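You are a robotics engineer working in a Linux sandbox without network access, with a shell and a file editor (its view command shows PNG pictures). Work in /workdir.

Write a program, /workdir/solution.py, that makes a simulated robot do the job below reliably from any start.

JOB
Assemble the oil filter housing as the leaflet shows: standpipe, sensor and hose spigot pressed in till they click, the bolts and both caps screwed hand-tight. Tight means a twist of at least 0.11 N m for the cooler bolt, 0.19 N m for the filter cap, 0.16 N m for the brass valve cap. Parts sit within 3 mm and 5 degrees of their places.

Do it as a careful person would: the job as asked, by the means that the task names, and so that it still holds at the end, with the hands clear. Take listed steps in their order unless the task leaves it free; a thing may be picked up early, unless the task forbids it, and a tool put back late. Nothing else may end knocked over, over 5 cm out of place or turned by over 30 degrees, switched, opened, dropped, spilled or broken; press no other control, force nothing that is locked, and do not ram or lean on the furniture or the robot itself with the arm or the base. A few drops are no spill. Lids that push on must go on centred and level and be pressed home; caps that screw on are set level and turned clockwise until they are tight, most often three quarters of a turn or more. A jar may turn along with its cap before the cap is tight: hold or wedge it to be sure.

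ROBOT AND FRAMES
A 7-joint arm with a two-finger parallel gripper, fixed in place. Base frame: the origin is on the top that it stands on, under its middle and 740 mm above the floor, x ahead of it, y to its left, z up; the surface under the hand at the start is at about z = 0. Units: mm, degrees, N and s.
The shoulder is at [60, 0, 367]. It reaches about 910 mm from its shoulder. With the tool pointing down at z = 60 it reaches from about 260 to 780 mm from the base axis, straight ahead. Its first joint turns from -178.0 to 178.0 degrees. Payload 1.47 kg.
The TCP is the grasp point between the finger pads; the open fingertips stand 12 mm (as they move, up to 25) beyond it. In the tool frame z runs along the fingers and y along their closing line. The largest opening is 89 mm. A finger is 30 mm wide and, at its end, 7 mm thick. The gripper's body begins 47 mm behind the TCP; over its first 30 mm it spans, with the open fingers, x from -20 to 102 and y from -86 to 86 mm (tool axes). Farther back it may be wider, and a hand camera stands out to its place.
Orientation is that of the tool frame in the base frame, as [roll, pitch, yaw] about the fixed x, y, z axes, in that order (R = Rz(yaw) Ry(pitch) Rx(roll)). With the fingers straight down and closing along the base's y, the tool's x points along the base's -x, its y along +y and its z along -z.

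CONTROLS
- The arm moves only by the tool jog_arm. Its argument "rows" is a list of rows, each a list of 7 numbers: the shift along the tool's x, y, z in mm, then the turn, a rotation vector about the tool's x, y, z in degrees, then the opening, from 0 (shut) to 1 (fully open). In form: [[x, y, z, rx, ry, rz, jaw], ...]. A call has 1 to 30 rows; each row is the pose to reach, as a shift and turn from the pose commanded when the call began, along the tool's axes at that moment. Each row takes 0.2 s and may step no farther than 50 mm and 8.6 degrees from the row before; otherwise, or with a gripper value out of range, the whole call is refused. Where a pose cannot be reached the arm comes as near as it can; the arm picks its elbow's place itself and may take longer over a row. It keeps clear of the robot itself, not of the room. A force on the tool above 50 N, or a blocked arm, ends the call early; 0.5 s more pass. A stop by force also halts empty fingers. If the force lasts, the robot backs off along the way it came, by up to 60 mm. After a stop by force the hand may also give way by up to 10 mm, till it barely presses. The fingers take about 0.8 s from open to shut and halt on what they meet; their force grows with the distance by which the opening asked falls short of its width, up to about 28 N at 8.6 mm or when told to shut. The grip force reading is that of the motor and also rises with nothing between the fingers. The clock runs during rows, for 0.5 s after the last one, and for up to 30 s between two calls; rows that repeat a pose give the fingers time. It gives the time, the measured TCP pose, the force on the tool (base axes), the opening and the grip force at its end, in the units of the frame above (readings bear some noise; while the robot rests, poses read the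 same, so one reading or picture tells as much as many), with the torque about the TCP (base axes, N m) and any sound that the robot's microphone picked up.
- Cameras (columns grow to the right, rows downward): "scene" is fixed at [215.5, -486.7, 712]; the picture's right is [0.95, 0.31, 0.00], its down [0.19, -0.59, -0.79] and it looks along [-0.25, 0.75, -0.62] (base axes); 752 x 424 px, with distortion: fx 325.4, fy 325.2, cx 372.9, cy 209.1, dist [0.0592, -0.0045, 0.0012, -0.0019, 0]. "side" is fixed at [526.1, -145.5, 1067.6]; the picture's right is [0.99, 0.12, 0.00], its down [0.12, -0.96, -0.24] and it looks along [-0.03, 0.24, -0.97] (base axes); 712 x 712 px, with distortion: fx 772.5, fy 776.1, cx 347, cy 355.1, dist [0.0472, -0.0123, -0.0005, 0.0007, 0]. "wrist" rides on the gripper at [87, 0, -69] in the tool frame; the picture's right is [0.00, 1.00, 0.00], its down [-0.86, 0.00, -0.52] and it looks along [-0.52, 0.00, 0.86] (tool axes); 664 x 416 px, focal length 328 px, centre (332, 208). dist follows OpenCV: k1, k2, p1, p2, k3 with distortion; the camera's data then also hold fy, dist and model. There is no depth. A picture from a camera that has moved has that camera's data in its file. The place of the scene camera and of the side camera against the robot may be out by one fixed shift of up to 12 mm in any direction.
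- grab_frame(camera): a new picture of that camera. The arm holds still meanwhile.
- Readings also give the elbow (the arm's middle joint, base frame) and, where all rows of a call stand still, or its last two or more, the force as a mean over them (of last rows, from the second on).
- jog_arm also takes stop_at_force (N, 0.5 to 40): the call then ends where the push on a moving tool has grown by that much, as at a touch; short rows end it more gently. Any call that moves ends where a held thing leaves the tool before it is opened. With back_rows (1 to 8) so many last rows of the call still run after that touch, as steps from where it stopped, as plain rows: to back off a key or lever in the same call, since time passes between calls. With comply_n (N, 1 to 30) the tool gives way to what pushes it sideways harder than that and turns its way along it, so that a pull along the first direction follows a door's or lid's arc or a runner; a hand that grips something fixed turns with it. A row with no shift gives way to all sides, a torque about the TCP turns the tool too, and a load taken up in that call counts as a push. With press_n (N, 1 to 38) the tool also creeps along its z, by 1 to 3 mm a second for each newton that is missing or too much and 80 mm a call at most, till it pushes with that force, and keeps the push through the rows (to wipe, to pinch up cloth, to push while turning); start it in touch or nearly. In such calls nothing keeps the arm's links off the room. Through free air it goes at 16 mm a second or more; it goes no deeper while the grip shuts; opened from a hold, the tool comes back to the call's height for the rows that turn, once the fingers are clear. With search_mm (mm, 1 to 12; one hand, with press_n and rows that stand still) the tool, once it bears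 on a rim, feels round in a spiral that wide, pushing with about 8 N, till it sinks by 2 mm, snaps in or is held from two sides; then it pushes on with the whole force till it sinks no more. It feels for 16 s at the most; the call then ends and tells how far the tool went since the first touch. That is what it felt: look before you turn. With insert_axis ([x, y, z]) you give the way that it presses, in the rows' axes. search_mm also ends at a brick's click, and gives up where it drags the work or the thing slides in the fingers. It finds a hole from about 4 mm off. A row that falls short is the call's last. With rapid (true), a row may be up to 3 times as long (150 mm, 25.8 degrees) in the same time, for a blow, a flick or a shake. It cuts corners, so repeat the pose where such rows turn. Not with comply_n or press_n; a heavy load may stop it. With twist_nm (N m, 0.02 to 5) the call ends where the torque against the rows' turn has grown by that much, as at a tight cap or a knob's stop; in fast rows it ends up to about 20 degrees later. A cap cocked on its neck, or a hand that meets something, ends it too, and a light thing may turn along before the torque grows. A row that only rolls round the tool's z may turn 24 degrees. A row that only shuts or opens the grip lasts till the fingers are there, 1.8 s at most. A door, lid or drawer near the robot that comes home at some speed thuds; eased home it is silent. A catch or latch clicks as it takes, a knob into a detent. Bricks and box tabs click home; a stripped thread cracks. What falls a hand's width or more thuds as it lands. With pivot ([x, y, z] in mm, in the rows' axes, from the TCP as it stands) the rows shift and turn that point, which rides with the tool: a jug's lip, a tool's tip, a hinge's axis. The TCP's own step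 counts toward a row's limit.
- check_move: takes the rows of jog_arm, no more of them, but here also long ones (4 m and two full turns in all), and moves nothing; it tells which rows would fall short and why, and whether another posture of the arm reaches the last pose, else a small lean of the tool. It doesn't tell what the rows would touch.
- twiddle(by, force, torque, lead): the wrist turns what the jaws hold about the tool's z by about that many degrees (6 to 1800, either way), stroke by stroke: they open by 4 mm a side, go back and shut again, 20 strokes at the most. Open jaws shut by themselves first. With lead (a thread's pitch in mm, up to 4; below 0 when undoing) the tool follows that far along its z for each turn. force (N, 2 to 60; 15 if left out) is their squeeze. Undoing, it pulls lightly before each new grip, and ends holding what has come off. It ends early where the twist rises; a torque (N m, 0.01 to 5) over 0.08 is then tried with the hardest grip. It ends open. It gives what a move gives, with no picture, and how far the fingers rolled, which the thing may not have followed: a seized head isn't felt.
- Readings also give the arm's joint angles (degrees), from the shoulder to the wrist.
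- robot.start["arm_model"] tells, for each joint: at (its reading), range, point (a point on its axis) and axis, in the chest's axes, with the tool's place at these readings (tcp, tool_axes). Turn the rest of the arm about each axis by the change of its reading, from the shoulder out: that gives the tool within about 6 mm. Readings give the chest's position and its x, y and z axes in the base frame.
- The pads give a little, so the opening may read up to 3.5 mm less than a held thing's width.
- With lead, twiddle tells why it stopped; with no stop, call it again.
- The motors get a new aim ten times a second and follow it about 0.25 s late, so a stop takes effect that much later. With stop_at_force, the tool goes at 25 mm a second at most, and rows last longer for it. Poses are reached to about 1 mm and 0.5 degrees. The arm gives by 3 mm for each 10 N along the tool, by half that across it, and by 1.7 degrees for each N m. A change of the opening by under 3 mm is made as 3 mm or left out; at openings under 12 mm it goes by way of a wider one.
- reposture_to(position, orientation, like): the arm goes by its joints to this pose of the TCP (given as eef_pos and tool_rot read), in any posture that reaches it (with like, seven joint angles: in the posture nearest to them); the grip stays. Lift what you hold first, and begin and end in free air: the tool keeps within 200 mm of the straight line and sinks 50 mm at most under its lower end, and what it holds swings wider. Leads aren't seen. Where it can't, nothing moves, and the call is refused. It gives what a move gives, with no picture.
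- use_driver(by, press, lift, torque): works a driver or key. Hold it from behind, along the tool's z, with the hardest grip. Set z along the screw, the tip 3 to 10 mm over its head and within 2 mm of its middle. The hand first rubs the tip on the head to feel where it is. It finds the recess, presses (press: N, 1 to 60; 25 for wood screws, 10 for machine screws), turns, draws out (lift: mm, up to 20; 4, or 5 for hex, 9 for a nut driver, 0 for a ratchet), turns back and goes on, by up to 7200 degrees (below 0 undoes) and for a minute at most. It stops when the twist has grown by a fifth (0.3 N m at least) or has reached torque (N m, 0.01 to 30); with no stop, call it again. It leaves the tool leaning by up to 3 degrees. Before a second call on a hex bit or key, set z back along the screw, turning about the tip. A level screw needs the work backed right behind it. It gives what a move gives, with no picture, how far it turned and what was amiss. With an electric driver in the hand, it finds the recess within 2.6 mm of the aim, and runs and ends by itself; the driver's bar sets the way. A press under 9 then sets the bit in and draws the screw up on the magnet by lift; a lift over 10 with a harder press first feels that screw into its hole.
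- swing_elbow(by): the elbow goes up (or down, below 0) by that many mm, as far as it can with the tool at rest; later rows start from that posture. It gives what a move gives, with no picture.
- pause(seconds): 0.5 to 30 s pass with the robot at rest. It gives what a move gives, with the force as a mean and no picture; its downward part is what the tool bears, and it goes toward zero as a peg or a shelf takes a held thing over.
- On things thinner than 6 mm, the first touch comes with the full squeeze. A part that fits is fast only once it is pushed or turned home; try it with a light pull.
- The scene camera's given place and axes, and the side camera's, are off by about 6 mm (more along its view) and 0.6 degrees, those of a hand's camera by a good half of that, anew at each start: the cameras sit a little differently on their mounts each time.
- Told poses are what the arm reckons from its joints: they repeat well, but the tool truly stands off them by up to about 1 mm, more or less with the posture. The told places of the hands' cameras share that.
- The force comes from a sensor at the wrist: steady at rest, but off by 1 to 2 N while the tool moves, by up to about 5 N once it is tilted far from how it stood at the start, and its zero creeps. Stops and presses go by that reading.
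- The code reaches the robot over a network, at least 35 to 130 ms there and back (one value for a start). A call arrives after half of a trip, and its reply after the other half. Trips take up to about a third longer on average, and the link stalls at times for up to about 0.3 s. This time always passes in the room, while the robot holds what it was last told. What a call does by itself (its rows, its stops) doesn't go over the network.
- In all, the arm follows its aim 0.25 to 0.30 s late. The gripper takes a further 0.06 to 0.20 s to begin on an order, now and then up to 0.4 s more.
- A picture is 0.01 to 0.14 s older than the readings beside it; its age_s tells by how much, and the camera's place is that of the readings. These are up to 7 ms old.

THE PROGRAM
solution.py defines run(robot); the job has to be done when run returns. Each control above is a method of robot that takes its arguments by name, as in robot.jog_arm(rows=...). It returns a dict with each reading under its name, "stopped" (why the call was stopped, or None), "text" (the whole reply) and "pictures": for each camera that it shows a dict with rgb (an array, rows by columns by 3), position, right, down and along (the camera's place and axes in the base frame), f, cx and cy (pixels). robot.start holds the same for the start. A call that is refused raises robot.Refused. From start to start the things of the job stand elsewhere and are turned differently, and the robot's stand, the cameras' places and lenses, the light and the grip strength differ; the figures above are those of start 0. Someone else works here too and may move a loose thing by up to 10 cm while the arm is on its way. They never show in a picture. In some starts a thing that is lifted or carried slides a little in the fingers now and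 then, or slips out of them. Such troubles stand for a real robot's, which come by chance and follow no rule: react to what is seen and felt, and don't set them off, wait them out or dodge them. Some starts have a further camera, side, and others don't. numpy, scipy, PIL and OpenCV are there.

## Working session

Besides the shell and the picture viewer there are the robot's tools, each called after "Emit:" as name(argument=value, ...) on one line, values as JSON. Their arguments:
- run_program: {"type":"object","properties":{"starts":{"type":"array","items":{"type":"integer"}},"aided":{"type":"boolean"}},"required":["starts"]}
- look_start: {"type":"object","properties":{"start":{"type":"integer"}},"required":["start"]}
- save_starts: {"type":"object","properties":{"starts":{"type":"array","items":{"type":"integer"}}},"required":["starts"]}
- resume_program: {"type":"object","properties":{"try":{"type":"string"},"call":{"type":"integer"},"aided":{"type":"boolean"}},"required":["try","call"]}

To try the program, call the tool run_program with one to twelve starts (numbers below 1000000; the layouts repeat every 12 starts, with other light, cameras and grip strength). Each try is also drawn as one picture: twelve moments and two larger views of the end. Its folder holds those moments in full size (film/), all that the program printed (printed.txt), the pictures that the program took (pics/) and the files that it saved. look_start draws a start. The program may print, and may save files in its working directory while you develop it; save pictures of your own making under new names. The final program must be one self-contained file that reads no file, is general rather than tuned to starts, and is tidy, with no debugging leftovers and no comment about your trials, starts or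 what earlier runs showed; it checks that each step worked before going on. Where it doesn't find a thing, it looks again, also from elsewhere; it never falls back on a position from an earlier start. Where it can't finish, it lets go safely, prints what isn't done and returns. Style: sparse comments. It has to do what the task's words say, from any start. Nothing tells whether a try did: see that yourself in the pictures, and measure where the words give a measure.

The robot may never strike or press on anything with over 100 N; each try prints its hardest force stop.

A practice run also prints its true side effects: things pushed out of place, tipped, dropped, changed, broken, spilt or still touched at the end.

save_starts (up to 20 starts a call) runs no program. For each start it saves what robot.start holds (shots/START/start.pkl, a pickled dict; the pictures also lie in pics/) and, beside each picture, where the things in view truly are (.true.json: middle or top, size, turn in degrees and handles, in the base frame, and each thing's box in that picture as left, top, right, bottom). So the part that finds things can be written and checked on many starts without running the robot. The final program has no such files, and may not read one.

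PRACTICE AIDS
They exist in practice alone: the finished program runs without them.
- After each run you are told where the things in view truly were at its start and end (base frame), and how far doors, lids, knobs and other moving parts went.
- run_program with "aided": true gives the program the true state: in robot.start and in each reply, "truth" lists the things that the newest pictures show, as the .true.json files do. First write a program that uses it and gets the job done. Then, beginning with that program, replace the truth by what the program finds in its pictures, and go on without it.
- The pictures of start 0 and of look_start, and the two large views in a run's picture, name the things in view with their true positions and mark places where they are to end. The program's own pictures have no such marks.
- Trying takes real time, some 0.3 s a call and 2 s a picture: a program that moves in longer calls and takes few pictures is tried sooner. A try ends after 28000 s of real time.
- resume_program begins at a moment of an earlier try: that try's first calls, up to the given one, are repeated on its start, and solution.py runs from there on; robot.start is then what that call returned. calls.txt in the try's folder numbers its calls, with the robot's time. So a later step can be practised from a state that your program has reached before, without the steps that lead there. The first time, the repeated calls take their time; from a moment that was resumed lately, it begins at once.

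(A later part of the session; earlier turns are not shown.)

Emit:
run_program(starts=[108,109,110,111,112,113,114,115,116,117,118,119], aided=true)

```text
start 108: the program ran to its end; ended at 1638 s after 1020 calls; force stops 0; side effects: none; picture: runs/033_start108/film.png
truly, at the start (base frame, mm): large orange seal middle [649.0, 110.0, 33.0], turned 8.0 degrees; small green seal middle [756.0, 125.0, 33.0], turned 8.0 degrees; small green seal middle [809.0, 133.0, 33.0], turned 8.0 degrees; large orange seal middle [703.0, 118.0, 33.0], turned 8.0 degrees; new oil cooler middle [436.0, -46.0, 24.0], turned -153.0 degrees; oil filter middle [257.0, 327.0, 36.0], turned -23.0 degrees; valve piston middle [635.0, 213.0, 35.0], turned 8.0 degrees; valve spring middle [795.0, 236.0, 31.0], turned 8.0 degrees; cooler bolt middle [603.0, 10.0, 9.0], turned 128.0 degrees; cooler bolt middle [736.0, 36.0, 9.0], turned 68.0 degrees; cooler bolt middle [417.0, 267.0, 9.0], turned -37.0 degrees; cooler bolt middle [652.0, 353.0, 9.0], turned -141.0 degrees; white standpipe middle [353.0, 300.0, 13.0], turned 8.0 degrees; filter cap middle [179.0, 198.0, 31.0], turned 58.0 degrees; brass valve cap middle [734.0, 280.0, 48.0], turned 8.0 degrees; oil pressure sensor middle [588.0, 204.0, 11.0], turned 115.0 degrees
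truly, at the end (base frame, mm): large orange seal middle [649.0, 110.0, 33.0], turned 8.0 degrees; small green seal middle [756.0, 125.0, 33.0], turned 8.0 degrees; small green seal middle [809.0, 133.0, 33.0], turned 8.0 degrees; large orange seal middle [703.0, 118.0, 33.0], turned 8.0 degrees; new oil cooler middle [456.0, 185.0, 68.0], turned 180.0 degrees; oil filter middle [310.0, 185.0, 84.0], turned -143.0 degrees; valve piston middle [389.0, 113.0, 45.0], turned 0.0 degrees; valve spring middle [795.0, 236.0, 31.0], turned 8.0 degrees; cooler bolt middle [603.0, 10.0, 9.0], turned 128.0 degrees; cooler bolt middle [736.0, 36.0, 9.0], turned 68.0 degrees; cooler bolt middle [464.0, -48.0, 9.0], turned -127.0 degrees; cooler bolt middle [652.0, 353.0, 9.0], turned -141.0 degrees; white standpipe middle [310.0, 185.0, 76.0], turned -121.0 degrees; filter cap middle [310.0, 185.0, 104.0], turned -19.0 degrees; brass valve cap middle [734.0, 280.0, 48.0], turned 8.0 degrees; oil pressure sensor middle [436.0, 117.0, 51.0], turned -126.0 degrees
leaflet score 0.6
gave up: ['piston']

start 109: the program ran to its end; ended at 1622 s after 904 calls; force stops 0; side effects: none; picture: runs/033_start109/film.png
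truly, at the start (base frame, mm): large orange seal middle [262.0, -505.0, 33.0], turned -90.0 degrees; small green seal middle [262.0, -613.0, 33.0], turned -90.0 degrees; small green seal middle [263.0, -667.0, 33.0], turned -90.0 degrees; large orange seal middle [262.0, -559.0, 33.0], turned -90.0 degrees; new oil cooler middle [178.0, -10.0, 24.0], turned -92.0 degrees; oil filter middle [385.0, -47.0, 36.0], turned -147.0 degrees; valve piston middle [366.0, -504.0, 35.0], turned -90.0 degrees; valve spring middle [367.0, -666.0, 31.0], turned -90.0 degrees; cooler bolt middle [39.0, -682.0, 9.0], turned -70.0 degrees; cooler bolt middle [189.0, -669.0, 9.0], turned -54.0 degrees; cooler bolt middle [89.0, -437.0, 9.0], turned 44.0 degrees; cooler bolt middle [378.0, -397.0, 9.0], turned -79.0 degrees; white standpipe middle [128.0, -344.0, 13.0], turned -20.0 degrees; filter cap middle [558.0, -82.0, 31.0], turned 180.0 degrees; brass valve cap middle [418.0, -612.0, 48.0], turned -90.0 degrees; oil pressure sensor middle [403.0, -317.0, 11.0], turned 81.0 degrees
truly, at the end (base frame, mm): large orange seal middle [262.0, -505.0, 33.0], turned -90.0 degrees; small green seal middle [262.0, -613.0, 33.0], turned -90.0 degrees; small green seal middle [263.0, -667.0, 33.0], turned -90.0 degrees; large orange seal middle [262.0, -559.0, 33.0], turned -90.0 degrees; new oil cooler middle [285.0, -355.0, 68.0], turned -90.0 degrees; oil filter middle [285.0, -210.0, 84.0], turned 60.0 degrees; valve piston middle [217.0, -266.0, 58.0], turned 54.0 degrees; valve spring middle [216.0, -266.0, 74.0], turned 142.0 degrees; cooler bolt middle [39.0, -682.0, 9.0], turned -70.0 degrees; cooler bolt middle [189.0, -669.0, 9.0], turned -54.0 degrees; cooler bolt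 middle [89.0, -437.0, 9.0], turned 44.0 degrees; cooler bolt middle [378.0, -397.0, 9.0], turned -79.0 degrees; white standpipe middle [285.0, -210.0, 76.0], turned 3.0 degrees; filter cap middle [285.0, -210.0, 104.0], turned -96.0 degrees; brass valve cap middle [217.0, -266.0, 66.0], turned -104.0 degrees; oil pressure sensor middle [217.0, -336.0, 51.0], turned 61.0 degrees
leaflet score 0.68
gave up: []

start 110: the program ran to its end; ended at 1527 s after 848 calls; force stops 0; side effects: none; picture: runs/033_start110/film.png
truly, at the start (base frame, mm): large orange seal middle [383.0, 203.0, 33.0], turned -180.0 degrees; small green seal middle [275.0, 203.0, 33.0], turned 180.0 degrees; small green seal middle [221.0, 203.0, 33.0], turned 180.0 degrees; large orange seal middle [329.0, 203.0, 33.0], turned -180.0 degrees; new oil cooler middle [864.0, 232.0, 24.0], turned -145.0 degrees; oil filter middle [839.0, -56.0, 36.0], turned 135.0 degrees; valve piston middle [383.0, 99.0, 35.0], turned 180.0 degrees; valve spring middle [221.0, 99.0, 31.0], turned 180.0 degrees; cooler bolt middle [401.0, 278.0, 9.0], turned 139.0 degrees; cooler bolt middle [277.0, 257.0, 9.0], turned -5.0 degrees; cooler bolt middle [514.0, 273.0, 9.0], turned 80.0 degrees; cooler bolt middle [409.0, -33.0, 9.0], turned 67.0 degrees; white standpipe middle [431.0, 109.0, 13.0], turned 153.0 degrees; filter cap middle [741.0, 2.0, 31.0], turned -9.0 degrees; brass valve cap middle [275.0, 47.0, 48.0], turned -180.0 degrees; oil pressure sensor middle [622.0, -35.0, 11.0], turned -71.0 degrees
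truly, at the end (base frame, mm): large orange seal middle [383.0, 203.0, 33.0], turned 180.0 degrees; small green seal middle [275.0, 203.0, 33.0], turned 180.0 degrees; small green seal middle [221.0, 203.0, 33.0], turned 180.0 degrees; large orange seal middle [329.0, 203.0, 33.0], turned 180.0 degrees; new oil cooler middle [546.0, 116.0, 68.0], turned 180.0 degrees; oil filter middle [690.0, 115.0, 84.0], turned 162.0 degrees; valve piston middle [634.0, 183.0, 58.0], turned -145.0 degrees; valve spring middle [634.0, 184.0, 74.0], turned -123.0 degrees; cooler bolt middle [401.0, 278.0, 9.0], turned 139.0 degrees; cooler bolt middle [277.0, 257.0, 9.0], turned -5.0 degrees; cooler bolt middle [514.0, 273.0, 9.0], turned 79.0 degrees; cooler bolt middle [409.0, -33.0, 9.0], turned 67.0 degrees; white standpipe middle [690.0, 115.0, 76.0], turned 143.0 degrees; filter cap middle [690.0, 115.0, 104.0], turned 148.0 degrees; brass valve cap middle [634.0, 183.0, 66.0], turned 73.0 degrees; oil pressure sensor middle [564.0, 183.0, 51.0], turned -32.0 degrees
leaflet score 0.66
  route: reposture_to was refused: it found no way there; nothing moved
gave up: []

start 111: the program ran to its end; ended at 1404 s after 824 calls; force stops 1, the hardest at 50 N; side effects: none; picture: runs/033_start111/film.png
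truly, at the start (base frame, mm): large orange seal middle [505.0, -271.0, 33.0], turned -42.0 degrees; small green seal middle [585.0, -343.0, 33.0], turned -42.0 degrees; small green seal middle [625.0, -379.0, 33.0], turned -42.0 degrees; large orange seal middle [545.0, -307.0, 33.0], turned -42.0 degrees; new oil cooler middle [236.0, -126.0, 24.0], turned -45.0 degrees; oil filter middle [440.0, 8.0, 36.0], turned 48.0 degrees; valve piston middle [575.0, -194.0, 35.0], turned -42.0 degrees; valve spring middle [695.0, -302.0, 31.0], turned -42.0 degrees; cooler bolt middle [533.0, -437.0, 9.0], turned 108.0 degrees; cooler bolt middle [577.0, -61.0, 9.0], turned -25.0 degrees; cooler bolt middle [364.0, -323.0, 9.0], turned -131.0 degrees; cooler bolt middle [751.0, -388.0, 9.0], turned 4.0 degrees; white standpipe middle [755.0, -195.0, 13.0], turned -162.0 degrees; filter cap middle [222.0, 192.0, 31.0], turned -108.0 degrees; brass valve cap middle [690.0, -227.0, 48.0], turned -42.0 degrees; oil pressure sensor middle [512.0, -103.0, 19.0], turned 139.0 degrees
truly, at the end (base frame, mm): large orange seal middle [505.0, -271.0, 33.0], turned -42.0 degrees; small green seal middle [585.0, -343.0, 33.0], turned -42.0 degrees; small green seal middle [625.0, -379.0, 33.0], turned -42.0 degrees; large orange seal middle [545.0, -307.0, 33.0], turned -42.0 degrees; new oil cooler middle [455.0, -121.0, 68.0], turned -45.0 degrees; oil filter middle [350.0, -18.0, 84.0], turned 17.0 degrees; valve piston middle [340.0, -104.0, 58.0], turned 162.0 degrees; valve spring middle [695.0, -302.0, 31.0], turned -42.0 degrees; cooler bolt middle [533.0, -437.0, 9.0], turned 108.0 degrees; cooler bolt middle [577.0, -61.0, 9.0], turned -25.0 degrees; cooler bolt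 middle [364.0, -323.0, 9.0], turned -131.0 degrees; cooler bolt middle [751.0, -388.0, 9.0], turned 4.0 degrees; white standpipe middle [350.0, -18.0, 76.0], turned 56.0 degrees; filter cap middle [350.0, -18.0, 104.0], turned -66.0 degrees; brass valve cap middle [690.0, -227.0, 48.0], turned -42.0 degrees; oil pressure sensor middle [391.0, -155.0, 51.0], turned -66.0 degrees
leaflet score 0.59
  route: reposture_to was refused: it found no way there; nothing moved
gave up: ['piston']

start 112: the program ran to its end; ended at 2481 s after 1512 calls; force stops 0; side effects: none; picture: runs/033_start112/film.png
truly, at the start (base frame, mm): large orange seal middle [596.0, 158.0, 33.0], turned -6.0 degrees; small green seal middle [703.0, 147.0, 33.0], turned -6.0 degrees; small green seal middle [757.0, 141.0, 33.0], turned -6.0 degrees; large orange seal middle [650.0, 153.0, 33.0], turned -6.0 degrees; new oil cooler middle [236.0, 376.0, 24.0], turned -12.0 degrees; oil filter middle [371.0, 359.0, 36.0], turned -16.0 degrees; valve piston middle [607.0, 262.0, 35.0], turned -6.0 degrees; valve spring middle [768.0, 244.0, 31.0], turned -6.0 degrees; cooler bolt middle [480.0, 293.0, 17.0], turned 145.0 degrees; cooler bolt middle [570.0, -13.0, 9.0], turned 88.0 degrees; cooler bolt middle [660.0, 441.0, 9.0], turned -30.0 degrees; cooler bolt middle [836.0, 230.0, 9.0], turned -107.0 degrees; white standpipe middle [608.0, 59.0, 13.0], turned 91.0 degrees; filter cap middle [297.0, 92.0, 31.0], turned 30.0 degrees; brass valve cap middle [720.0, 302.0, 48.0], turned -6.0 degrees; oil pressure sensor middle [442.0, 312.0, 11.0], turned 43.0 degrees
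truly, at the end (base frame, mm): large orange seal middle [598.0, 157.0, 33.0], turned -6.0 degrees; small green seal middle [705.0, 146.0, 33.0], turned -6.0 degrees; small green seal middle [759.0, 141.0, 33.0], turned -6.0 degrees; large orange seal middle [651.0, 151.0, 33.0], turned -6.0 degrees; new oil cooler middle [456.0, 236.0, 68.0], turned 0.0 degrees; oil filter middle [310.0, 234.0, 84.0], turned -46.0 degrees; valve piston middle [389.0, 136.0, 39.0], turned 58.0 degrees; valve spring middle [769.0, 244.0, 31.0], turned -6.0 degrees; cooler bolt middle [480.0, 293.0, 17.0], turned 145.0 degrees; cooler bolt middle [570.0, -13.0, 9.0], turned 88.0 degrees; cooler bolt middle [660.0, 441.0, 9.0], turned -30.0 degrees; cooler bolt middle [836.0, 230.0, 9.0], turned -107.0 degrees; white standpipe middle [310.0, 235.0, 76.0], turned -42.0 degrees; filter cap middle [310.0, 235.0, 104.0], turned -32.0 degrees; brass valve cap middle [720.0, 301.0, 48.0], turned -6.0 degrees; oil pressure sensor middle [436.0, 167.0, 51.0], turned 18.0 degrees
leaflet score 0.56
gave up: ['piston']

start 113: the program ran to its end; ended at 1272 s after 676 calls; force stops 0; side effects: none; picture: runs/033_start113/film.png
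truly, at the start (base frame, mm): large orange seal middle [517.0, 197.0, 33.0], turned 0.0 degrees; small green seal middle [625.0, 197.0, 33.0], turned 0.0 degrees; small green seal middle [679.0, 197.0, 33.0], turned 0.0 degrees; large orange seal middle [571.0, 197.0, 33.0], turned 0.0 degrees; new oil cooler middle [-43.0, 356.0, 24.0], turned 145.0 degrees; oil filter middle [361.0, 421.0, 36.0], turned -143.0 degrees; valve piston middle [517.0, 301.0, 35.0], turned 0.0 degrees; valve spring middle [679.0, 301.0, 31.0], turned 0.0 degrees; cooler bolt middle [512.0, 134.0, 7.0], turned 81.0 degrees; cooler bolt middle [291.0, 129.0, 9.0], turned 172.0 degrees; cooler bolt middle [473.0, 415.0, 9.0], turned 97.0 degrees; cooler bolt middle [550.0, 427.0, 9.0], turned -143.0 degrees; white standpipe middle [497.0, 88.0, 13.0], turned -171.0 degrees; filter cap middle [223.0, 378.0, 31.0], turned 144.0 degrees; brass valve cap middle [625.0, 353.0, 48.0], turned 0.0 degrees; oil pressure sensor middle [716.0, 148.0, 11.0], turned 83.0 degrees
truly, at the end (base frame, mm): large orange seal middle [517.0, 197.0, 33.0], turned 0.0 degrees; small green seal middle [625.0, 197.0, 33.0], turned 0.0 degrees; small green seal middle [679.0, 197.0, 33.0], turned 0.0 degrees; large orange seal middle [571.0, 197.0, 33.0], turned 0.0 degrees; new oil cooler middle [355.0, 285.0, 68.0], turned 0.0 degrees; oil filter middle [210.0, 285.0, 84.0], turned 104.0 degrees; valve piston middle [266.0, 217.0, 58.0], turned -149.0 degrees; valve spring middle [266.0, 217.0, 74.0], turned 41.0 degrees; cooler bolt middle [512.0, 134.0, 7.0], turned 81.0 degrees; cooler bolt middle [291.0, 129.0, 9.0], turned 172.0 degrees; cooler bolt middle [473.0, 415.0, 9.0], turned 97.0 degrees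; cooler bolt middle [525.0, 444.0, 7.0], turned 4.0 degrees; white standpipe middle [210.0, 285.0, 76.0], turned 64.0 degrees; filter cap middle [210.0, 285.0, 104.0], turned 2.0 degrees; brass valve cap middle [266.0, 217.0, 66.0], turned 58.0 degrees; oil pressure sensor middle [336.0, 217.0, 51.0], turned 145.0 degrees
leaflet score 0.61
gave up: []

start 114: the program ran to its end; ended at 1921 s after 1237 calls; force stops 0; side effects: none; picture: runs/033_start114/film.png
truly, at the start (base frame, mm): large orange seal middle [470.0, -262.0, 33.0], turned -45.0 degrees; small green seal middle [546.0, -338.0, 33.0], turned -45.0 degrees; small green seal middle [584.0, -376.0, 33.0], turned -45.0 degrees; large orange seal middle [508.0, -300.0, 33.0], turned -45.0 degrees; new oil cooler middle [167.0, -145.0, 24.0], turned -152.0 degrees; oil filter middle [247.0, 110.0, 36.0], turned 81.0 degrees; valve piston middle [543.0, -188.0, 35.0], turned -45.0 degrees; valve spring middle [658.0, -303.0, 31.0], turned -45.0 degrees; cooler bolt middle [537.0, -41.0, 9.0], turned 169.0 degrees; cooler bolt middle [345.0, -266.0, 9.0], turned 8.0 degrees; cooler bolt middle [603.0, -65.0, 9.0], turned -45.0 degrees; cooler bolt middle [571.0, -498.0, 9.0], turned 166.0 degrees; white standpipe middle [402.0, -248.0, 13.0], turned -76.0 degrees; filter cap middle [225.0, 330.0, 31.0], turned 97.0 degrees; brass valve cap middle [656.0, -228.0, 48.0], turned -45.0 degrees; oil pressure sensor middle [441.0, 53.0, 11.0], turned -59.0 degrees
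truly, at the end (base frame, mm): large orange seal middle [470.0, -262.0, 33.0], turned -45.0 degrees; small green seal middle [546.0, -338.0, 33.0], turned -45.0 degrees; small green seal middle [584.0, -376.0, 33.0], turned -45.0 degrees; large orange seal middle [508.0, -300.0, 33.0], turned -45.0 degrees; new oil cooler middle [418.0, -85.0, 68.0], turned -45.0 degrees; oil filter middle [315.0, 18.0, 84.0], turned 24.0 degrees; valve piston middle [380.0, -398.0, 7.0], turned -79.0 degrees; valve spring middle [658.0, -303.0, 31.0], turned -45.0 degrees; cooler bolt middle [537.0, -41.0, 9.0], turned 169.0 degrees; cooler bolt middle [401.0, -273.0, 7.0], turned -170.0 degrees; cooler bolt middle [603.0, -65.0, 9.0], turned -45.0 degrees; cooler bolt middle [571.0, -498.0, 9.0], turned 166.0 degrees; white standpipe middle [315.0, 18.0, 76.0], turned 21.0 degrees; filter cap middle [315.0, 18.0, 104.0], turned 2.0 degrees; brass valve cap middle [656.0, -228.0, 48.0], turned -45.0 degrees; oil pressure sensor middle [356.0, -120.0, 51.0], turned 154.0 degrees
leaflet score 0.64
  route: reposture_to was refused: it found no way there; nothing moved
gave up: ['piston']

start 115: the program ran to its end; ended at 2046 s after 1226 calls; force stops 0; side effects: none; picture: runs/033_start115/film.png
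truly, at the start (base frame, mm): large orange seal middle [576.0, 100.0, 33.0], turned 0.0 degrees; small green seal middle [684.0, 100.0, 33.0], turned 0.0 degrees; small green seal middle [738.0, 100.0, 33.0], turned 0.0 degrees; large orange seal middle [630.0, 100.0, 33.0], turned 0.0 degrees; new oil cooler middle [291.0, -49.0, 24.0], turned 89.0 degrees; oil filter middle [118.0, 305.0, 36.0], turned 154.0 degrees; valve piston middle [576.0, 204.0, 35.0], turned 0.0 degrees; valve spring middle [738.0, 204.0, 31.0], turned 0.0 degrees; cooler bolt middle [640.0, -69.0, 9.0], turned 107.0 degrees; cooler bolt middle [683.0, 383.0, 9.0], turned -29.0 degrees; cooler bolt middle [522.0, 135.0, 7.0], turned 14.0 degrees; cooler bolt middle [504.0, 178.0, 11.0], turned -10.0 degrees; white standpipe middle [823.0, 192.0, 13.0], turned -31.0 degrees; filter cap middle [5.0, 394.0, 31.0], turned 11.0 degrees; brass valve cap middle [684.0, 256.0, 48.0], turned 0.0 degrees; oil pressure sensor middle [469.0, 265.0, 11.0], turned 106.0 degrees
truly, at the end (base frame, mm): large orange seal middle [576.0, 100.0, 33.0], turned 0.0 degrees; small green seal middle [684.0, 100.0, 33.0], turned 0.0 degrees; small green seal middle [738.0, 100.0, 33.0], turned 0.0 degrees; large orange seal middle [630.0, 100.0, 33.0], turned 0.0 degrees; new oil cooler middle [405.0, 184.0, 68.0], turned 0.0 degrees; oil filter middle [260.0, 185.0, 84.0], turned 75.0 degrees; valve piston middle [315.0, 114.0, 60.0], turned 119.0 degrees; valve spring middle [738.0, 204.0, 31.0], turned 0.0 degrees; cooler bolt middle [640.0, -69.0, 9.0], turned 107.0 degrees; cooler bolt middle [683.0, 383.0, 9.0], turned -29.0 degrees; cooler bolt middle [522.0, 135.0, 7.0], turned 14.0 degrees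; cooler bolt middle [504.0, 178.0, 11.0], turned -10.0 degrees; white standpipe middle [260.0, 185.0, 76.0], turned 45.0 degrees; filter cap middle [260.0, 185.0, 104.0], turned -25.0 degrees; brass valve cap middle [684.0, 256.0, 48.0], turned 0.0 degrees; oil pressure sensor middle [386.0, 117.0, 51.0], turned 173.0 degrees
leaflet score 0.71
gave up: ['piston']

start 116: the program ran to its end; ended at 3920 s after 2414 calls; force stops 1, the hardest at 50 N; side effects: none; picture: runs/033_start116/film.png
truly, at the start (base frame, mm): large orange seal middle [226.0, 434.0, 33.0], turned 45.0 degrees; small green seal middle [303.0, 511.0, 33.0], turned 45.0 degrees; small green seal middle [341.0, 549.0, 33.0], turned 45.0 degrees; large orange seal middle [264.0, 472.0, 33.0], turned 45.0 degrees; new oil cooler middle [-239.0, 90.0, 24.0], turned -121.0 degrees; oil filter middle [-71.0, 443.0, 36.0], turned 72.0 degrees; valve piston middle [153.0, 508.0, 35.0], turned 45.0 degrees; valve spring middle [267.0, 622.0, 31.0], turned 45.0 degrees; cooler bolt middle [226.0, 257.0, 9.0], turned 79.0 degrees; cooler bolt middle [116.0, 647.0, 9.0], turned -91.0 degrees; cooler bolt middle [394.0, 586.0, 9.0], turned -163.0 degrees; cooler bolt middle [464.0, 577.0, 9.0], turned -113.0 degrees; white standpipe middle [302.0, 688.0, 13.0], turned -72.0 degrees; filter cap middle [-213.0, 305.0, 31.0], turned 97.0 degrees; brass valve cap middle [192.0, 621.0, 48.0], turned 45.0 degrees; oil pressure sensor middle [254.0, 301.0, 11.0], turned 106.0 degrees
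truly, at the end (base frame, mm): large orange seal middle [226.0, 434.0, 33.0], turned 45.0 degrees; small green seal middle [303.0, 511.0, 33.0], turned 45.0 degrees; small green seal middle [341.0, 549.0, 33.0], turned 45.0 degrees; large orange seal middle [264.0, 472.0, 33.0], turned 45.0 degrees; new oil cooler middle [49.0, 382.0, 68.0], turned 45.0 degrees; oil filter middle [-54.0, 279.0, 84.0], turned 56.0 degrees; valve piston middle [257.0, 240.0, 7.0], turned 173.0 degrees; valve spring middle [267.0, 622.0, 31.0], turned 45.0 degrees; cooler bolt middle [274.0, 249.0, 9.0], turned 171.0 degrees; cooler bolt middle [116.0, 647.0, 9.0], turned -91.0 degrees; cooler bolt middle [394.0, 586.0, 9.0], turned -163.0 degrees; cooler bolt middle [464.0, 577.0, 9.0], turned -113.0 degrees; white standpipe middle [-53.0, 279.0, 76.0], turned 53.0 degrees; filter cap middle [-53.0, 279.0, 104.0], turned -60.0 degrees; brass valve cap middle [192.0, 621.0, 48.0], turned 45.0 degrees; oil pressure sensor middle [84.0, 320.0, 51.0], turned -56.0 degrees
leaflet score 0.64
  route: reposture_to was refused: it found no way there; nothing moved
  route: reposture_to was refused: it found no way there; nothing moved
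gave up: ['piston']

start 117: the program ran to its end; ended at 2125 s after 1321 calls; force stops 0; side effects: none; picture: runs/033_start117/film.png
truly, at the start (base frame, mm): large orange seal middle [567.0, 197.0, 33.0], turned 0.0 degrees; small green seal middle [675.0, 197.0, 33.0], turned 0.0 degrees; small green seal middle [729.0, 197.0, 33.0], turned 0.0 degrees; large orange seal middle [621.0, 197.0, 33.0], turned 0.0 degrees; new oil cooler middle [63.0, 274.0, 24.0], turned 24.0 degrees; oil filter middle [352.0, 101.0, 36.0], turned -106.0 degrees; valve piston middle [567.0, 301.0, 35.0], turned 0.0 degrees; valve spring middle [729.0, 301.0, 31.0], turned 0.0 degrees; cooler bolt middle [341.0, 173.0, 9.0], turned -90.0 degrees; cooler bolt middle [607.0, 546.0, 9.0], turned 51.0 degrees; cooler bolt middle [718.0, 137.0, 9.0], turned 24.0 degrees; cooler bolt middle [381.0, 412.0, 9.0], turned 47.0 degrees; white standpipe middle [521.0, 262.0, 13.0], turned 179.0 degrees; filter cap middle [255.0, 376.0, 31.0], turned -93.0 degrees; brass valve cap middle [675.0, 353.0, 48.0], turned 0.0 degrees; oil pressure sensor middle [810.0, 261.0, 11.0], turned 133.0 degrees
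truly, at the end (base frame, mm): large orange seal middle [567.0, 197.0, 33.0], turned 0.0 degrees; small green seal middle [675.0, 197.0, 33.0], turned 0.0 degrees; small green seal middle [729.0, 197.0, 33.0], turned 0.0 degrees; large orange seal middle [621.0, 197.0, 33.0], turned 0.0 degrees; new oil cooler middle [406.0, 284.0, 68.0], turned -180.0 degrees; oil filter middle [260.0, 285.0, 84.0], turned -66.0 degrees; valve piston middle [450.0, 277.0, 69.0], turned -15.0 degrees; valve spring middle [729.0, 301.0, 31.0], turned 0.0 degrees; cooler bolt middle [341.0, 173.0, 9.0], turned -90.0 degrees; cooler bolt middle [607.0, 546.0, 9.0], turned 51.0 degrees; cooler bolt middle [718.0, 137.0, 9.0], turned 24.0 degrees; cooler bolt middle [381.0, 412.0, 9.0], turned 47.0 degrees; white standpipe middle [260.0, 285.0, 76.0], turned -1.0 degrees; filter cap middle [260.0, 285.0, 104.0], turned 49.0 degrees; brass valve cap middle [675.0, 353.0, 48.0], turned 0.0 degrees; oil pressure sensor middle [386.0, 217.0, 51.0], turned -72.0 degrees
leaflet score 0.7
gave up: ['piston']

start 118: the program ran to its end; ended at 1327 s after 649 calls; force stops 0; side effects: none; picture: runs/033_start118/film.png
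truly, at the start (base frame, mm): large orange seal middle [417.0, 197.0, 33.0], turned 0.0 degrees; small green seal middle [525.0, 197.0, 33.0], turned 0.0 degrees; small green seal middle [579.0, 197.0, 33.0], turned 0.0 degrees; large orange seal middle [471.0, 197.0, 33.0], turned 0.0 degrees; new oil cooler middle [14.0, 393.0, 24.0], turned 3.0 degrees; oil filter middle [226.0, 415.0, 36.0], turned -45.0 degrees; valve piston middle [417.0, 301.0, 35.0], turned 0.0 degrees; valve spring middle [579.0, 301.0, 31.0], turned 0.0 degrees; cooler bolt middle [216.0, 366.0, 9.0], turned -84.0 degrees; cooler bolt middle [564.0, 110.0, 9.0], turned -155.0 degrees; cooler bolt middle [529.0, 440.0, 9.0], turned 31.0 degrees; cooler bolt middle [655.0, 324.0, 9.0], turned 123.0 degrees; white standpipe middle [359.0, 365.0, 13.0], turned 54.0 degrees; filter cap middle [-160.0, 391.0, 31.0], turned -33.0 degrees; brass valve cap middle [525.0, 353.0, 48.0], turned 0.0 degrees; oil pressure sensor middle [666.0, 241.0, 11.0], turned 177.0 degrees
truly, at the end (base frame, mm): large orange seal middle [417.0, 197.0, 33.0], turned 0.0 degrees; small green seal middle [525.0, 197.0, 33.0], turned 0.0 degrees; small green seal middle [573.0, 195.0, 33.0], turned -1.0 degrees; large orange seal middle [471.0, 197.0, 33.0], turned 0.0 degrees; new oil cooler middle [256.0, 284.0, 68.0], turned 0.0 degrees; oil filter middle [111.0, 285.0, 84.0], turned -13.0 degrees; valve piston middle [166.0, 216.0, 59.0], turned -170.0 degrees; valve spring middle [166.0, 216.0, 74.0], turned 73.0 degrees; cooler bolt middle [216.0, 366.0, 9.0], turned -84.0 degrees; cooler bolt middle [564.0, 110.0, 9.0], turned -155.0 degrees; cooler bolt middle [529.0, 440.0, 9.0], turned 31.0 degrees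; cooler bolt middle [655.0, 324.0, 9.0], turned 123.0 degrees; white standpipe middle [110.0, 285.0, 76.0], turned 23.0 degrees; filter cap middle [110.0, 285.0, 104.0], turned 51.0 degrees; brass valve cap middle [166.0, 217.0, 66.0], turned -115.0 degrees; oil pressure sensor middle [236.0, 217.0, 51.0], turned -140.0 degrees
leaflet score 0.65
  route: reposture_to was refused: it found no way there; nothing moved
gave up: []

start 119: the program ran to its end; ended at 2071 s after 1280 calls; force stops 0; side effects: none; picture: runs/033_start119/film.png
truly, at the start (base frame, mm): large orange seal middle [628.0, 79.0, 33.0], turned 0.0 degrees; small green seal middle [736.0, 79.0, 33.0], turned 0.0 degrees; small green seal middle [790.0, 79.0, 33.0], turned 0.0 degrees; large orange seal middle [682.0, 79.0, 33.0], turned 0.0 degrees; new oil cooler middle [209.0, 113.0, 24.0], turned 27.0 degrees; oil filter middle [248.0, 257.0, 36.0], turned 21.0 degrees; valve piston middle [628.0, 183.0, 35.0], turned 0.0 degrees; valve spring middle [790.0, 183.0, 31.0], turned 0.0 degrees; cooler bolt middle [369.0, 187.0, 17.0], turned 171.0 degrees; cooler bolt middle [865.0, 129.0, 9.0], turned -120.0 degrees; cooler bolt middle [474.0, 315.0, 9.0], turned -101.0 degrees; cooler bolt middle [751.0, 358.0, 9.0], turned -112.0 degrees; white standpipe middle [747.0, -17.0, 13.0], turned 70.0 degrees; filter cap middle [51.0, 308.0, 31.0], turned 25.0 degrees; brass valve cap middle [736.0, 235.0, 48.0], turned 0.0 degrees; oil pressure sensor middle [761.0, 27.0, 11.0], turned -55.0 degrees
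truly, at the end (base frame, mm): large orange seal middle [628.0, 79.0, 33.0], turned 0.0 degrees; small green seal middle [736.0, 79.0, 33.0], turned 0.0 degrees; small green seal middle [790.0, 79.0, 33.0], turned 0.0 degrees; large orange seal middle [682.0, 79.0, 33.0], turned 0.0 degrees; new oil cooler middle [505.0, 235.0, 68.0], turned 0.0 degrees; oil filter middle [360.0, 235.0, 84.0], turned 154.0 degrees; valve piston middle [499.0, 182.0, 51.0], turned 49.0 degrees; valve spring middle [790.0, 183.0, 31.0], turned 0.0 degrees; cooler bolt middle [369.0, 187.0, 17.0], turned 171.0 degrees; cooler bolt middle [865.0, 129.0, 9.0], turned -120.0 degrees; cooler bolt middle [474.0, 315.0, 9.0], turned -101.0 degrees; cooler bolt middle [751.0, 358.0, 9.0], turned -112.0 degrees; white standpipe middle [360.0, 235.0, 76.0], turned -69.0 degrees; filter cap middle [360.0, 235.0, 104.0], turned -41.0 degrees; brass valve cap middle [736.0, 235.0, 48.0], turned 0.0 degrees; oil pressure sensor middle [486.0, 167.0, 51.0], turned -81.0 degrees
leaflet score 0.68
gave up: ['piston']
```

```bash
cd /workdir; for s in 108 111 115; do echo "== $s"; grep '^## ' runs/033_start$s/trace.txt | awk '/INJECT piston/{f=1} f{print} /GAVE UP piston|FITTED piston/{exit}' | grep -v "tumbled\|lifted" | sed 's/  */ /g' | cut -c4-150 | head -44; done
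```

```text
== 108
[279] INJECT piston at [-86. -67. 103.] lean 0
[279] TROUBLE piston the piston slipped out of the fingers
[284] changes [12.79 10.1 2.8 2.2 1.36] [[290.0, 118.0, 8.0], [627.0, 219.0, 26.0], [170.0, 241.0, 0.0], [318.0, 171.0, 44.0], [306.0, 196.0, 44.0]
[292] compared 0.81 [287.96 116.11 14.99] 90 <truth [0.0, -0.1, 0.0] tilt 90>
[292] found piston 0.81 3 [287.96 116.11 14.99] <truth [0.0, -0.1, 0.0] tilt 90>
[292] PLAN piston 3.9 lean 90 to [ 0. 0. 90.7] stage
[299] confirm piston 0.71 [-1.86 2.02 0. ] 1.8
[303] shut 14.1 of 14 27.8 [-0.5 0.6 0. ] at [-0.09 0.12 -0.15]
[313] inserted piston short 1.0 foot [ 0.29 -0.29 91.76] [-0.7 0.6 2. ]
[321] inspected piston 0.68 [0.21 0.38 0. ] rise 90 <truth [0.3, -0.4, 0.3] tilt 0>
[321] PLAN piston 3.1 lean 0 to [-89. -68. 44.] 
[329] confirm piston 0.69 [-0.71 0.3 -0. ] 0.0
[333] shut 14.1 of 14 27.5 [-0.2 0.1 0.1] at [ 0.16 0.16 -0.37]
[339] INJECT piston at [-31. -27. 131.] lean 0
[339] TROUBLE piston the piston slipped out of the fingers
[344] changes [11.78 9.05 2.52 1.45 1.24] [[450.0, 190.0, 91.0], [390.0, 120.0, 44.0], [421.0, 262.0, 0.0], [726.0, 277.0, 26.0], [278.0, 204.0, 44
[352] compared 0.63 [387.32 111.66 47.74] 97 <truth [1.7, 1.3, -2.7] tilt 91>
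[352] found piston 0.63 3 [387.32 111.66 47.74] <truth [1.7, 1.3, -2.7] tilt 91>
[352] SNATCH piston 4.9 width 14.0 30.0 [-24.82 -0.02 25.81]
[356] confirm piston 0.57 [ 1.99 0.21 -0. ] 5.0
[360] shut 0.0 of 14.0 22.2 [-0.2 -1.5 8.7] at [ 0.2 -0.15 0.33]
[364] TROUBLE piston the fingers did not close on the part
[369] changes [11.74 9.69 2.65 1.91 1.79] [[450.0, 189.0, 91.0], [389.0, 118.0, 44.0], [421.0, 262.0, 0.0], [637.0, 352.0, 0.0], [280.0, 206.0, 44.
[375] compared 0.66 [390.02 112.03 47.99] 102 <truth [-1.0, 1.0, -3.0] tilt 90>
[375] found piston 0.66 3 [390.02 112.03 47.99] <truth [-1.0, 1.0, -3.0] tilt 90>
[375] SNATCH piston 3.9 width 14.0 30.0 [22.48 1.78 22.71]
[380] confirm piston 0.6 [-1.52 1.32 -0. ] 2.8
[384] shut 0.0 of 14.0 22.8 [-0.3 -0.3 1. ] at [0.28 0.25 0.4 ]
[388] TROUBLE piston the fingers did not close on the part
[392] changes [11.78 9.22 2.36 1.98 1.78] [[450.0, 190.0, 91.0], [389.0, 119.0, 44.0], [420.0, 263.0, 0.0], [274.0, 313.0, 0.0], [413.0, 241.0, 8.0
[398] compared 0.67 [388.86 112.91 45.05] 88 <truth [0.1, 0.1, -0.0] tilt 90>
[405] compared 0.58 [416.08 268.19 7. ] 90 <truth [-27.1, -155.2, 38.0] tilt 90>
[414] seat piston 0.66 [ 0.14 -0.71 -0. ] <truth [23.1, -3.0, -13.0] tilt 90>
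[425] changes [11.79 9.37 3.11 2.49 1.87] [[450.0, 190.0, 91.0], [389.0, 119.0, 44.0], [640.0, 356.0, 0.0], [422.0, 263.0, 0.0], [278.0, 204.0, 44.
[431] compared 0.67 [388.55 112.87 45.19] 89 <truth [0.5, 0.1, -0.2] tilt 90>
[438] compared 0.58 [652.51 353.45 7. ] 90 <truth [-263.5, -240.4, 38.0] tilt 90>
[447] seat piston 0.65 [-0.2 0.01 -0. ] <truth [23.5, -3.7, -13.0] tilt 90>
[494] examined piston 0.66 0.64 [635.13 123.51 25.89]
[524] seat piston 0.66 [-0.51 0.07 -0. ] <truth [23.8, -3.8, -13.0] tilt 90>
[561] examined piston 0.66 0.63 [643.38 116.32 31.04]
[565] examined piston 0.61 0.53 [731.24 298.57 28.14]
[569] examined piston 0.6 0.5 [714.99 292.62 28.27]
[589] TROUBLE piston no piston was found
[598] seat piston 0.69 [ 1.5 1.34 -0. ] <truth [21.8, -5.0, -13.0] tilt 90>
== 111
[323] INJECT piston at [ 11. -21. 134.] lean 1
[323] TROUBLE piston the piston slipped out of the fingers
[328] changes [9.78 9.66 3.82 3.33 3.25] [[457.0, -106.0, 91.0], [574.0, -184.0, 26.0], [344.0, -28.0, 44.0], [347.0, 40.0, 8.0], [594.0, -132.0, 2
[336] compared 0.73 [ 457.07 -116.41 97.7 ] 90 <truth [-1.1, -1.6, 0.3] tilt 90>
[336] found piston 0.73 3 [ 457.07 -116.41 97.7 ] <truth [-1.1, -1.6, 0.3] tilt 90>
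[336] PLAN piston 3.9 lean 90 to [ 0. 0. 90.7] stage
[342] confirm piston 0.66 [-1. -1.48 -0. ] 0.9
[346] shut 13.6 of 14 28.1 [0.1 0.1 0.8] at [ 0.34 -0.22 0.32]
[356] inserted piston short 3.0 foot [-0.05 -0.18 93.67] [0. 0. 0.8]
[365] inspected piston 0.72 [0.12 0.46 0. ] rise 90 <truth [-0.4, -0.6, 0.3] tilt 0>
[365] PLAN piston 3.2 lean 0 to [-89. -68. 44.] 
[373] confirm piston 0.58 [-0.43 0.92 -0. ] 0.0
[377] shut 13.9 of 14 27.9 [ 0. -0.1 0. ] at [ 0.07 0.08 -0.27]
[383] INJECT piston at [-25. -19. 135.] lean 0
[383] TROUBLE piston the piston slipped out of the fingers
[388] changes [13.1 12.74 3.11 2.96 2.92] [[424.0, -109.0, 91.0], [453.0, -115.0, 91.0], [461.0, 2.0, 0.0], [399.0, -148.0, 44.0], [434.0, 1.0, 0.0
[395] compared 0.74 [ 424. -115.61 104.7 ] 0 <truth [-1.0, -0.4, 0.3] tilt 0>
[395] found piston 0.74 3 [ 424. -115.61 104.7 ] <truth [-1.0, -0.4, 0.3] tilt 0>
[395] PLAN piston 3.2 lean 0 to [-89. -68. 44.] 
[403] confirm piston 0.82 [-0.88 -0.89 0. ] 0.0
[407] shut 13.9 of 14 27.9 [ 0.1 -0.2 -0.2] at [-0.22 0.29 -0.07]
[413] INJECT piston at [-55. -45. 124.] lean 0
[413] TROUBLE piston the piston slipped out of the fingers
[418] changes [12.69 12.28 3.99 3.98 2.81] [[422.0, -109.0, 91.0], [375.0, -106.0, 44.0], [506.0, -272.0, 26.0], [361.0, -22.0, 44.0], [604.0, -154
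[425] compared 0.64 [ 372.99 -109.85 48.72] 85 <truth [0.0, -4.2, 2.3] tilt 60>
[425] found piston 0.64 3 [ 372.99 -109.85 48.72] <truth [0.0, -4.2, 2.3] tilt 60>
[425] DRAG piston [-30.35 39.73 0. ] 0.3
[430] confirm piston 0.48 [-0.45 -0.44 -0. ] 1.8
[430] TROUBLE piston the part is not seen where it was
[437] inspected piston 0.59 [ 0.68 0.3 -1.2 ] rise -1 <truth [-0.7, -4.5, 3.5] tilt 60>
[437] DRAG piston [-31.25 39.03 0. ] 0.4
[441] confirm piston 0.57 [ 2.19 -1.3 -0. ] 5.6
[446] bear 59.3:3/1 58.6:5/2 
[447] dragged None [ 0.1 -0.2 -0.3]
[453] changes [12.76 11.14 5.12 2.37 1.98] [[423.0, -109.0, 91.0], [374.0, -105.0, 44.0], [22.0, 38.0, 0.0], [362.0, -22.0, 44.0], [460.0, -48.0, 8
[460] compared 0.65 [ 375.18 -110.7 50.7 ] 90 <truth [-1.2, -1.3, 0.3] tilt 63>
[460] found piston 0.65 3 [ 375.18 -110.7 50.7 ] <truth [-1.2, -1.3, 0.3] tilt 63>
[460] DRAG piston [-53.65 52.41 0. ] 0.3
[464] confirm piston 0.71 [-0.06 -0.07 -0. ] 5.3
[469] bear 60.3:4/2 59.6:8/2 
[470] dragged stopped in row 8: the force on the tool passed its limit at 50 N (the readings are from after the stop); the commanded pose is now th
[477] changes [12.61 11.49 3.46 3.1 2.7 ] [[423.0, -109.0, 91.0], [375.0, -105.0, 44.0], [588.0, -139.0, 26.0], [545.0, -187.0, 26.0], [361.0, -25.
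[484] compared 0.65 [ 376.91 -109.15 50.7 ] 90 <truth [-1.9, -2.9, 0.3] tilt 70>
[484] found piston 0.65 3 [ 376.91 -109.15 50.7 ] <truth [-1.9, -2.9, 0.3] tilt 70>
== 115
[316] INJECT piston at [ 7. -33. 123.] lean 0
[316] TROUBLE piston the piston slipped out of the fingers
[320] changes [12.25 8.37 5.72 4.48 1.94] [[413.0, 113.0, 44.0], [567.0, 208.0, 26.0], [124.0, 297.0, 0.0], [102.0, 293.0, 0.0], [349.0, 240.0, 8.0
[330] compared 0.6 [412.3 105.87 51.74] 90 <truth [-1.3, 0.1, -0.7] tilt 90>
[330] found piston 0.6 3 [412.3 105.87 51.74] <truth [-1.3, 0.1, -0.7] tilt 90>
[330] SNATCH piston 2.5 width 14.0 30.0 [11.78 1.04 19.38]
[334] confirm piston 0.55 [ 0.26 1.36 -0. ] 1.3
[338] shut 13.9 of 14.0 27.7 [ 0.1 -0.2 1.1] at [-0.15 -0.13 -0.09]
[350] put down [507.17 -49.7 7.96] 3.865340541749055
[356] inspected piston 0.68 [ 1.49 -2.02 -0.51] rise 9 <truth [0.3, 0.7, 0.5] tilt 90>
[356] PLAN piston 4.0 lean 83 to [ 0. 0. 90.7] stage
[365] confirm piston 0.69 [ 3.71 -4.25 -0. ] 1.6
[365] TROUBLE piston the part is not seen where it was
[371] inspected piston 0.67 [ 0.78 -0.64 -0.31] rise 19 <truth [-0.4, 1.4, 0.8] tilt 90>
[371] PLAN piston 4.5 lean 76 to [ 0. 0. 90.7] stage
[379] confirm piston 0.72 [ 2.55 -3.14 -0. ] 4.1
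[383] shut 13.9 of 14 28.4 [-0.2 -0.5 0.9] at [ 0.21 -0.19 0.02]
[393] inserted piston short 1.5 foot [-0.22 0.1 92.22] [ 5.1 -3.7 -3.5]
[401] inspected piston 0.37 [-4.12 4.87 -0. ] rise 90 <truth [-13.3, 5.1, -6.7] tilt 90>
[406] changes [12.36 9.25 1.19 1.17 1.16] [[511.0, -48.0, 0.0], [392.0, 193.0, 91.0], [390.0, 126.0, 44.0], [403.0, 156.0, 91.0], [385.0, 157.0, 91
[412] compared 0.72 [386.01 195.22 97.7 ] 90 <truth [1.0, -0.2, 0.3] tilt 90>
[412] found piston 0.72 3 [386.01 195.22 97.7 ] <truth [1.0, -0.2, 0.3] tilt 90>
[412] PLAN piston 3.9 lean 90 to [ 0. 0. 90.7] stage
[418] confirm piston 0.78 [ 0.15 0.54 -0. ] 2.7
[422] shut 13.7 of 14 27.5 [ 0.1 -0.5 0.4] at [ 0.37 0.1 -0.47]
[432] inserted piston short 0.4 foot [ 0.09 -0.07 91.15] [ 6.6 -3.3 -2. ]
[440] inspected piston 0.69 [ 1.25 -0.65 0. ] rise 90 <truth [-0.7, 0.6, 0.3] tilt 0>
[440] PLAN piston 3.7 lean 0 to [-89. -68. 44.] 
[448] confirm piston 0.62 [-1.32 1.56 -0. ] 0.0
[452] shut 13.9 of 14 27.8 [ 0.5 -0.9 1. ] at [-0.4 -0.21 -0.27]
[458] INJECT piston at [-67. -54. 113.] lean 0
[458] TROUBLE piston the piston slipped out of the fingers
[464] changes [11.84 10.84 1.51 1.44 1.35] [[401.0, 189.0, 91.0], [385.0, 139.0, 44.0], [572.0, 255.0, 26.0], [89.0, -44.0, 0.0], [105.0, 51.0, 0.0
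[472] compared 0.71 [384.05 135.2 50.69] 90 <truth [-0.0, -0.2, 0.3] tilt 90>
[472] found piston 0.71 3 [384.05 135.2 50.69] <truth [-0.0, -0.2, 0.3] tilt 90>
[472] SNATCH piston 4.6 width 30.0 54.0 [-11.33 -3.24 18.82]
[477] confirm piston 0.75 [-0.37 -0.07 -0. ] 0.0
[481] shut 28.3 of 30.0 28.3 [ 3. -0.9 0.7] at [ 0.2 0.23 -0.06]
[493] put down [506.21 -50.07 7.75] 3.8659470290485873
[498] inspected piston 0.82 [ 1.08 -1.74 -0.01] rise 0 <truth [0.7, -1.2, 0.0] tilt 90>
[498] PLAN piston 3.9 lean 90 to [ 0. 0. 90.7] stage
[507] confirm piston 0.6 [-1.01 -0.06 -0. ] 5.4
[511] shut 13.7 of 14 27.8 [ 0. -0.5 1.1] at [-0.27 -0.03 -0.05]
[520] inserted piston short 1.3 foot [ 0.04 -0.27 91.98] [ 5.7 -3.7 -0.5]
```

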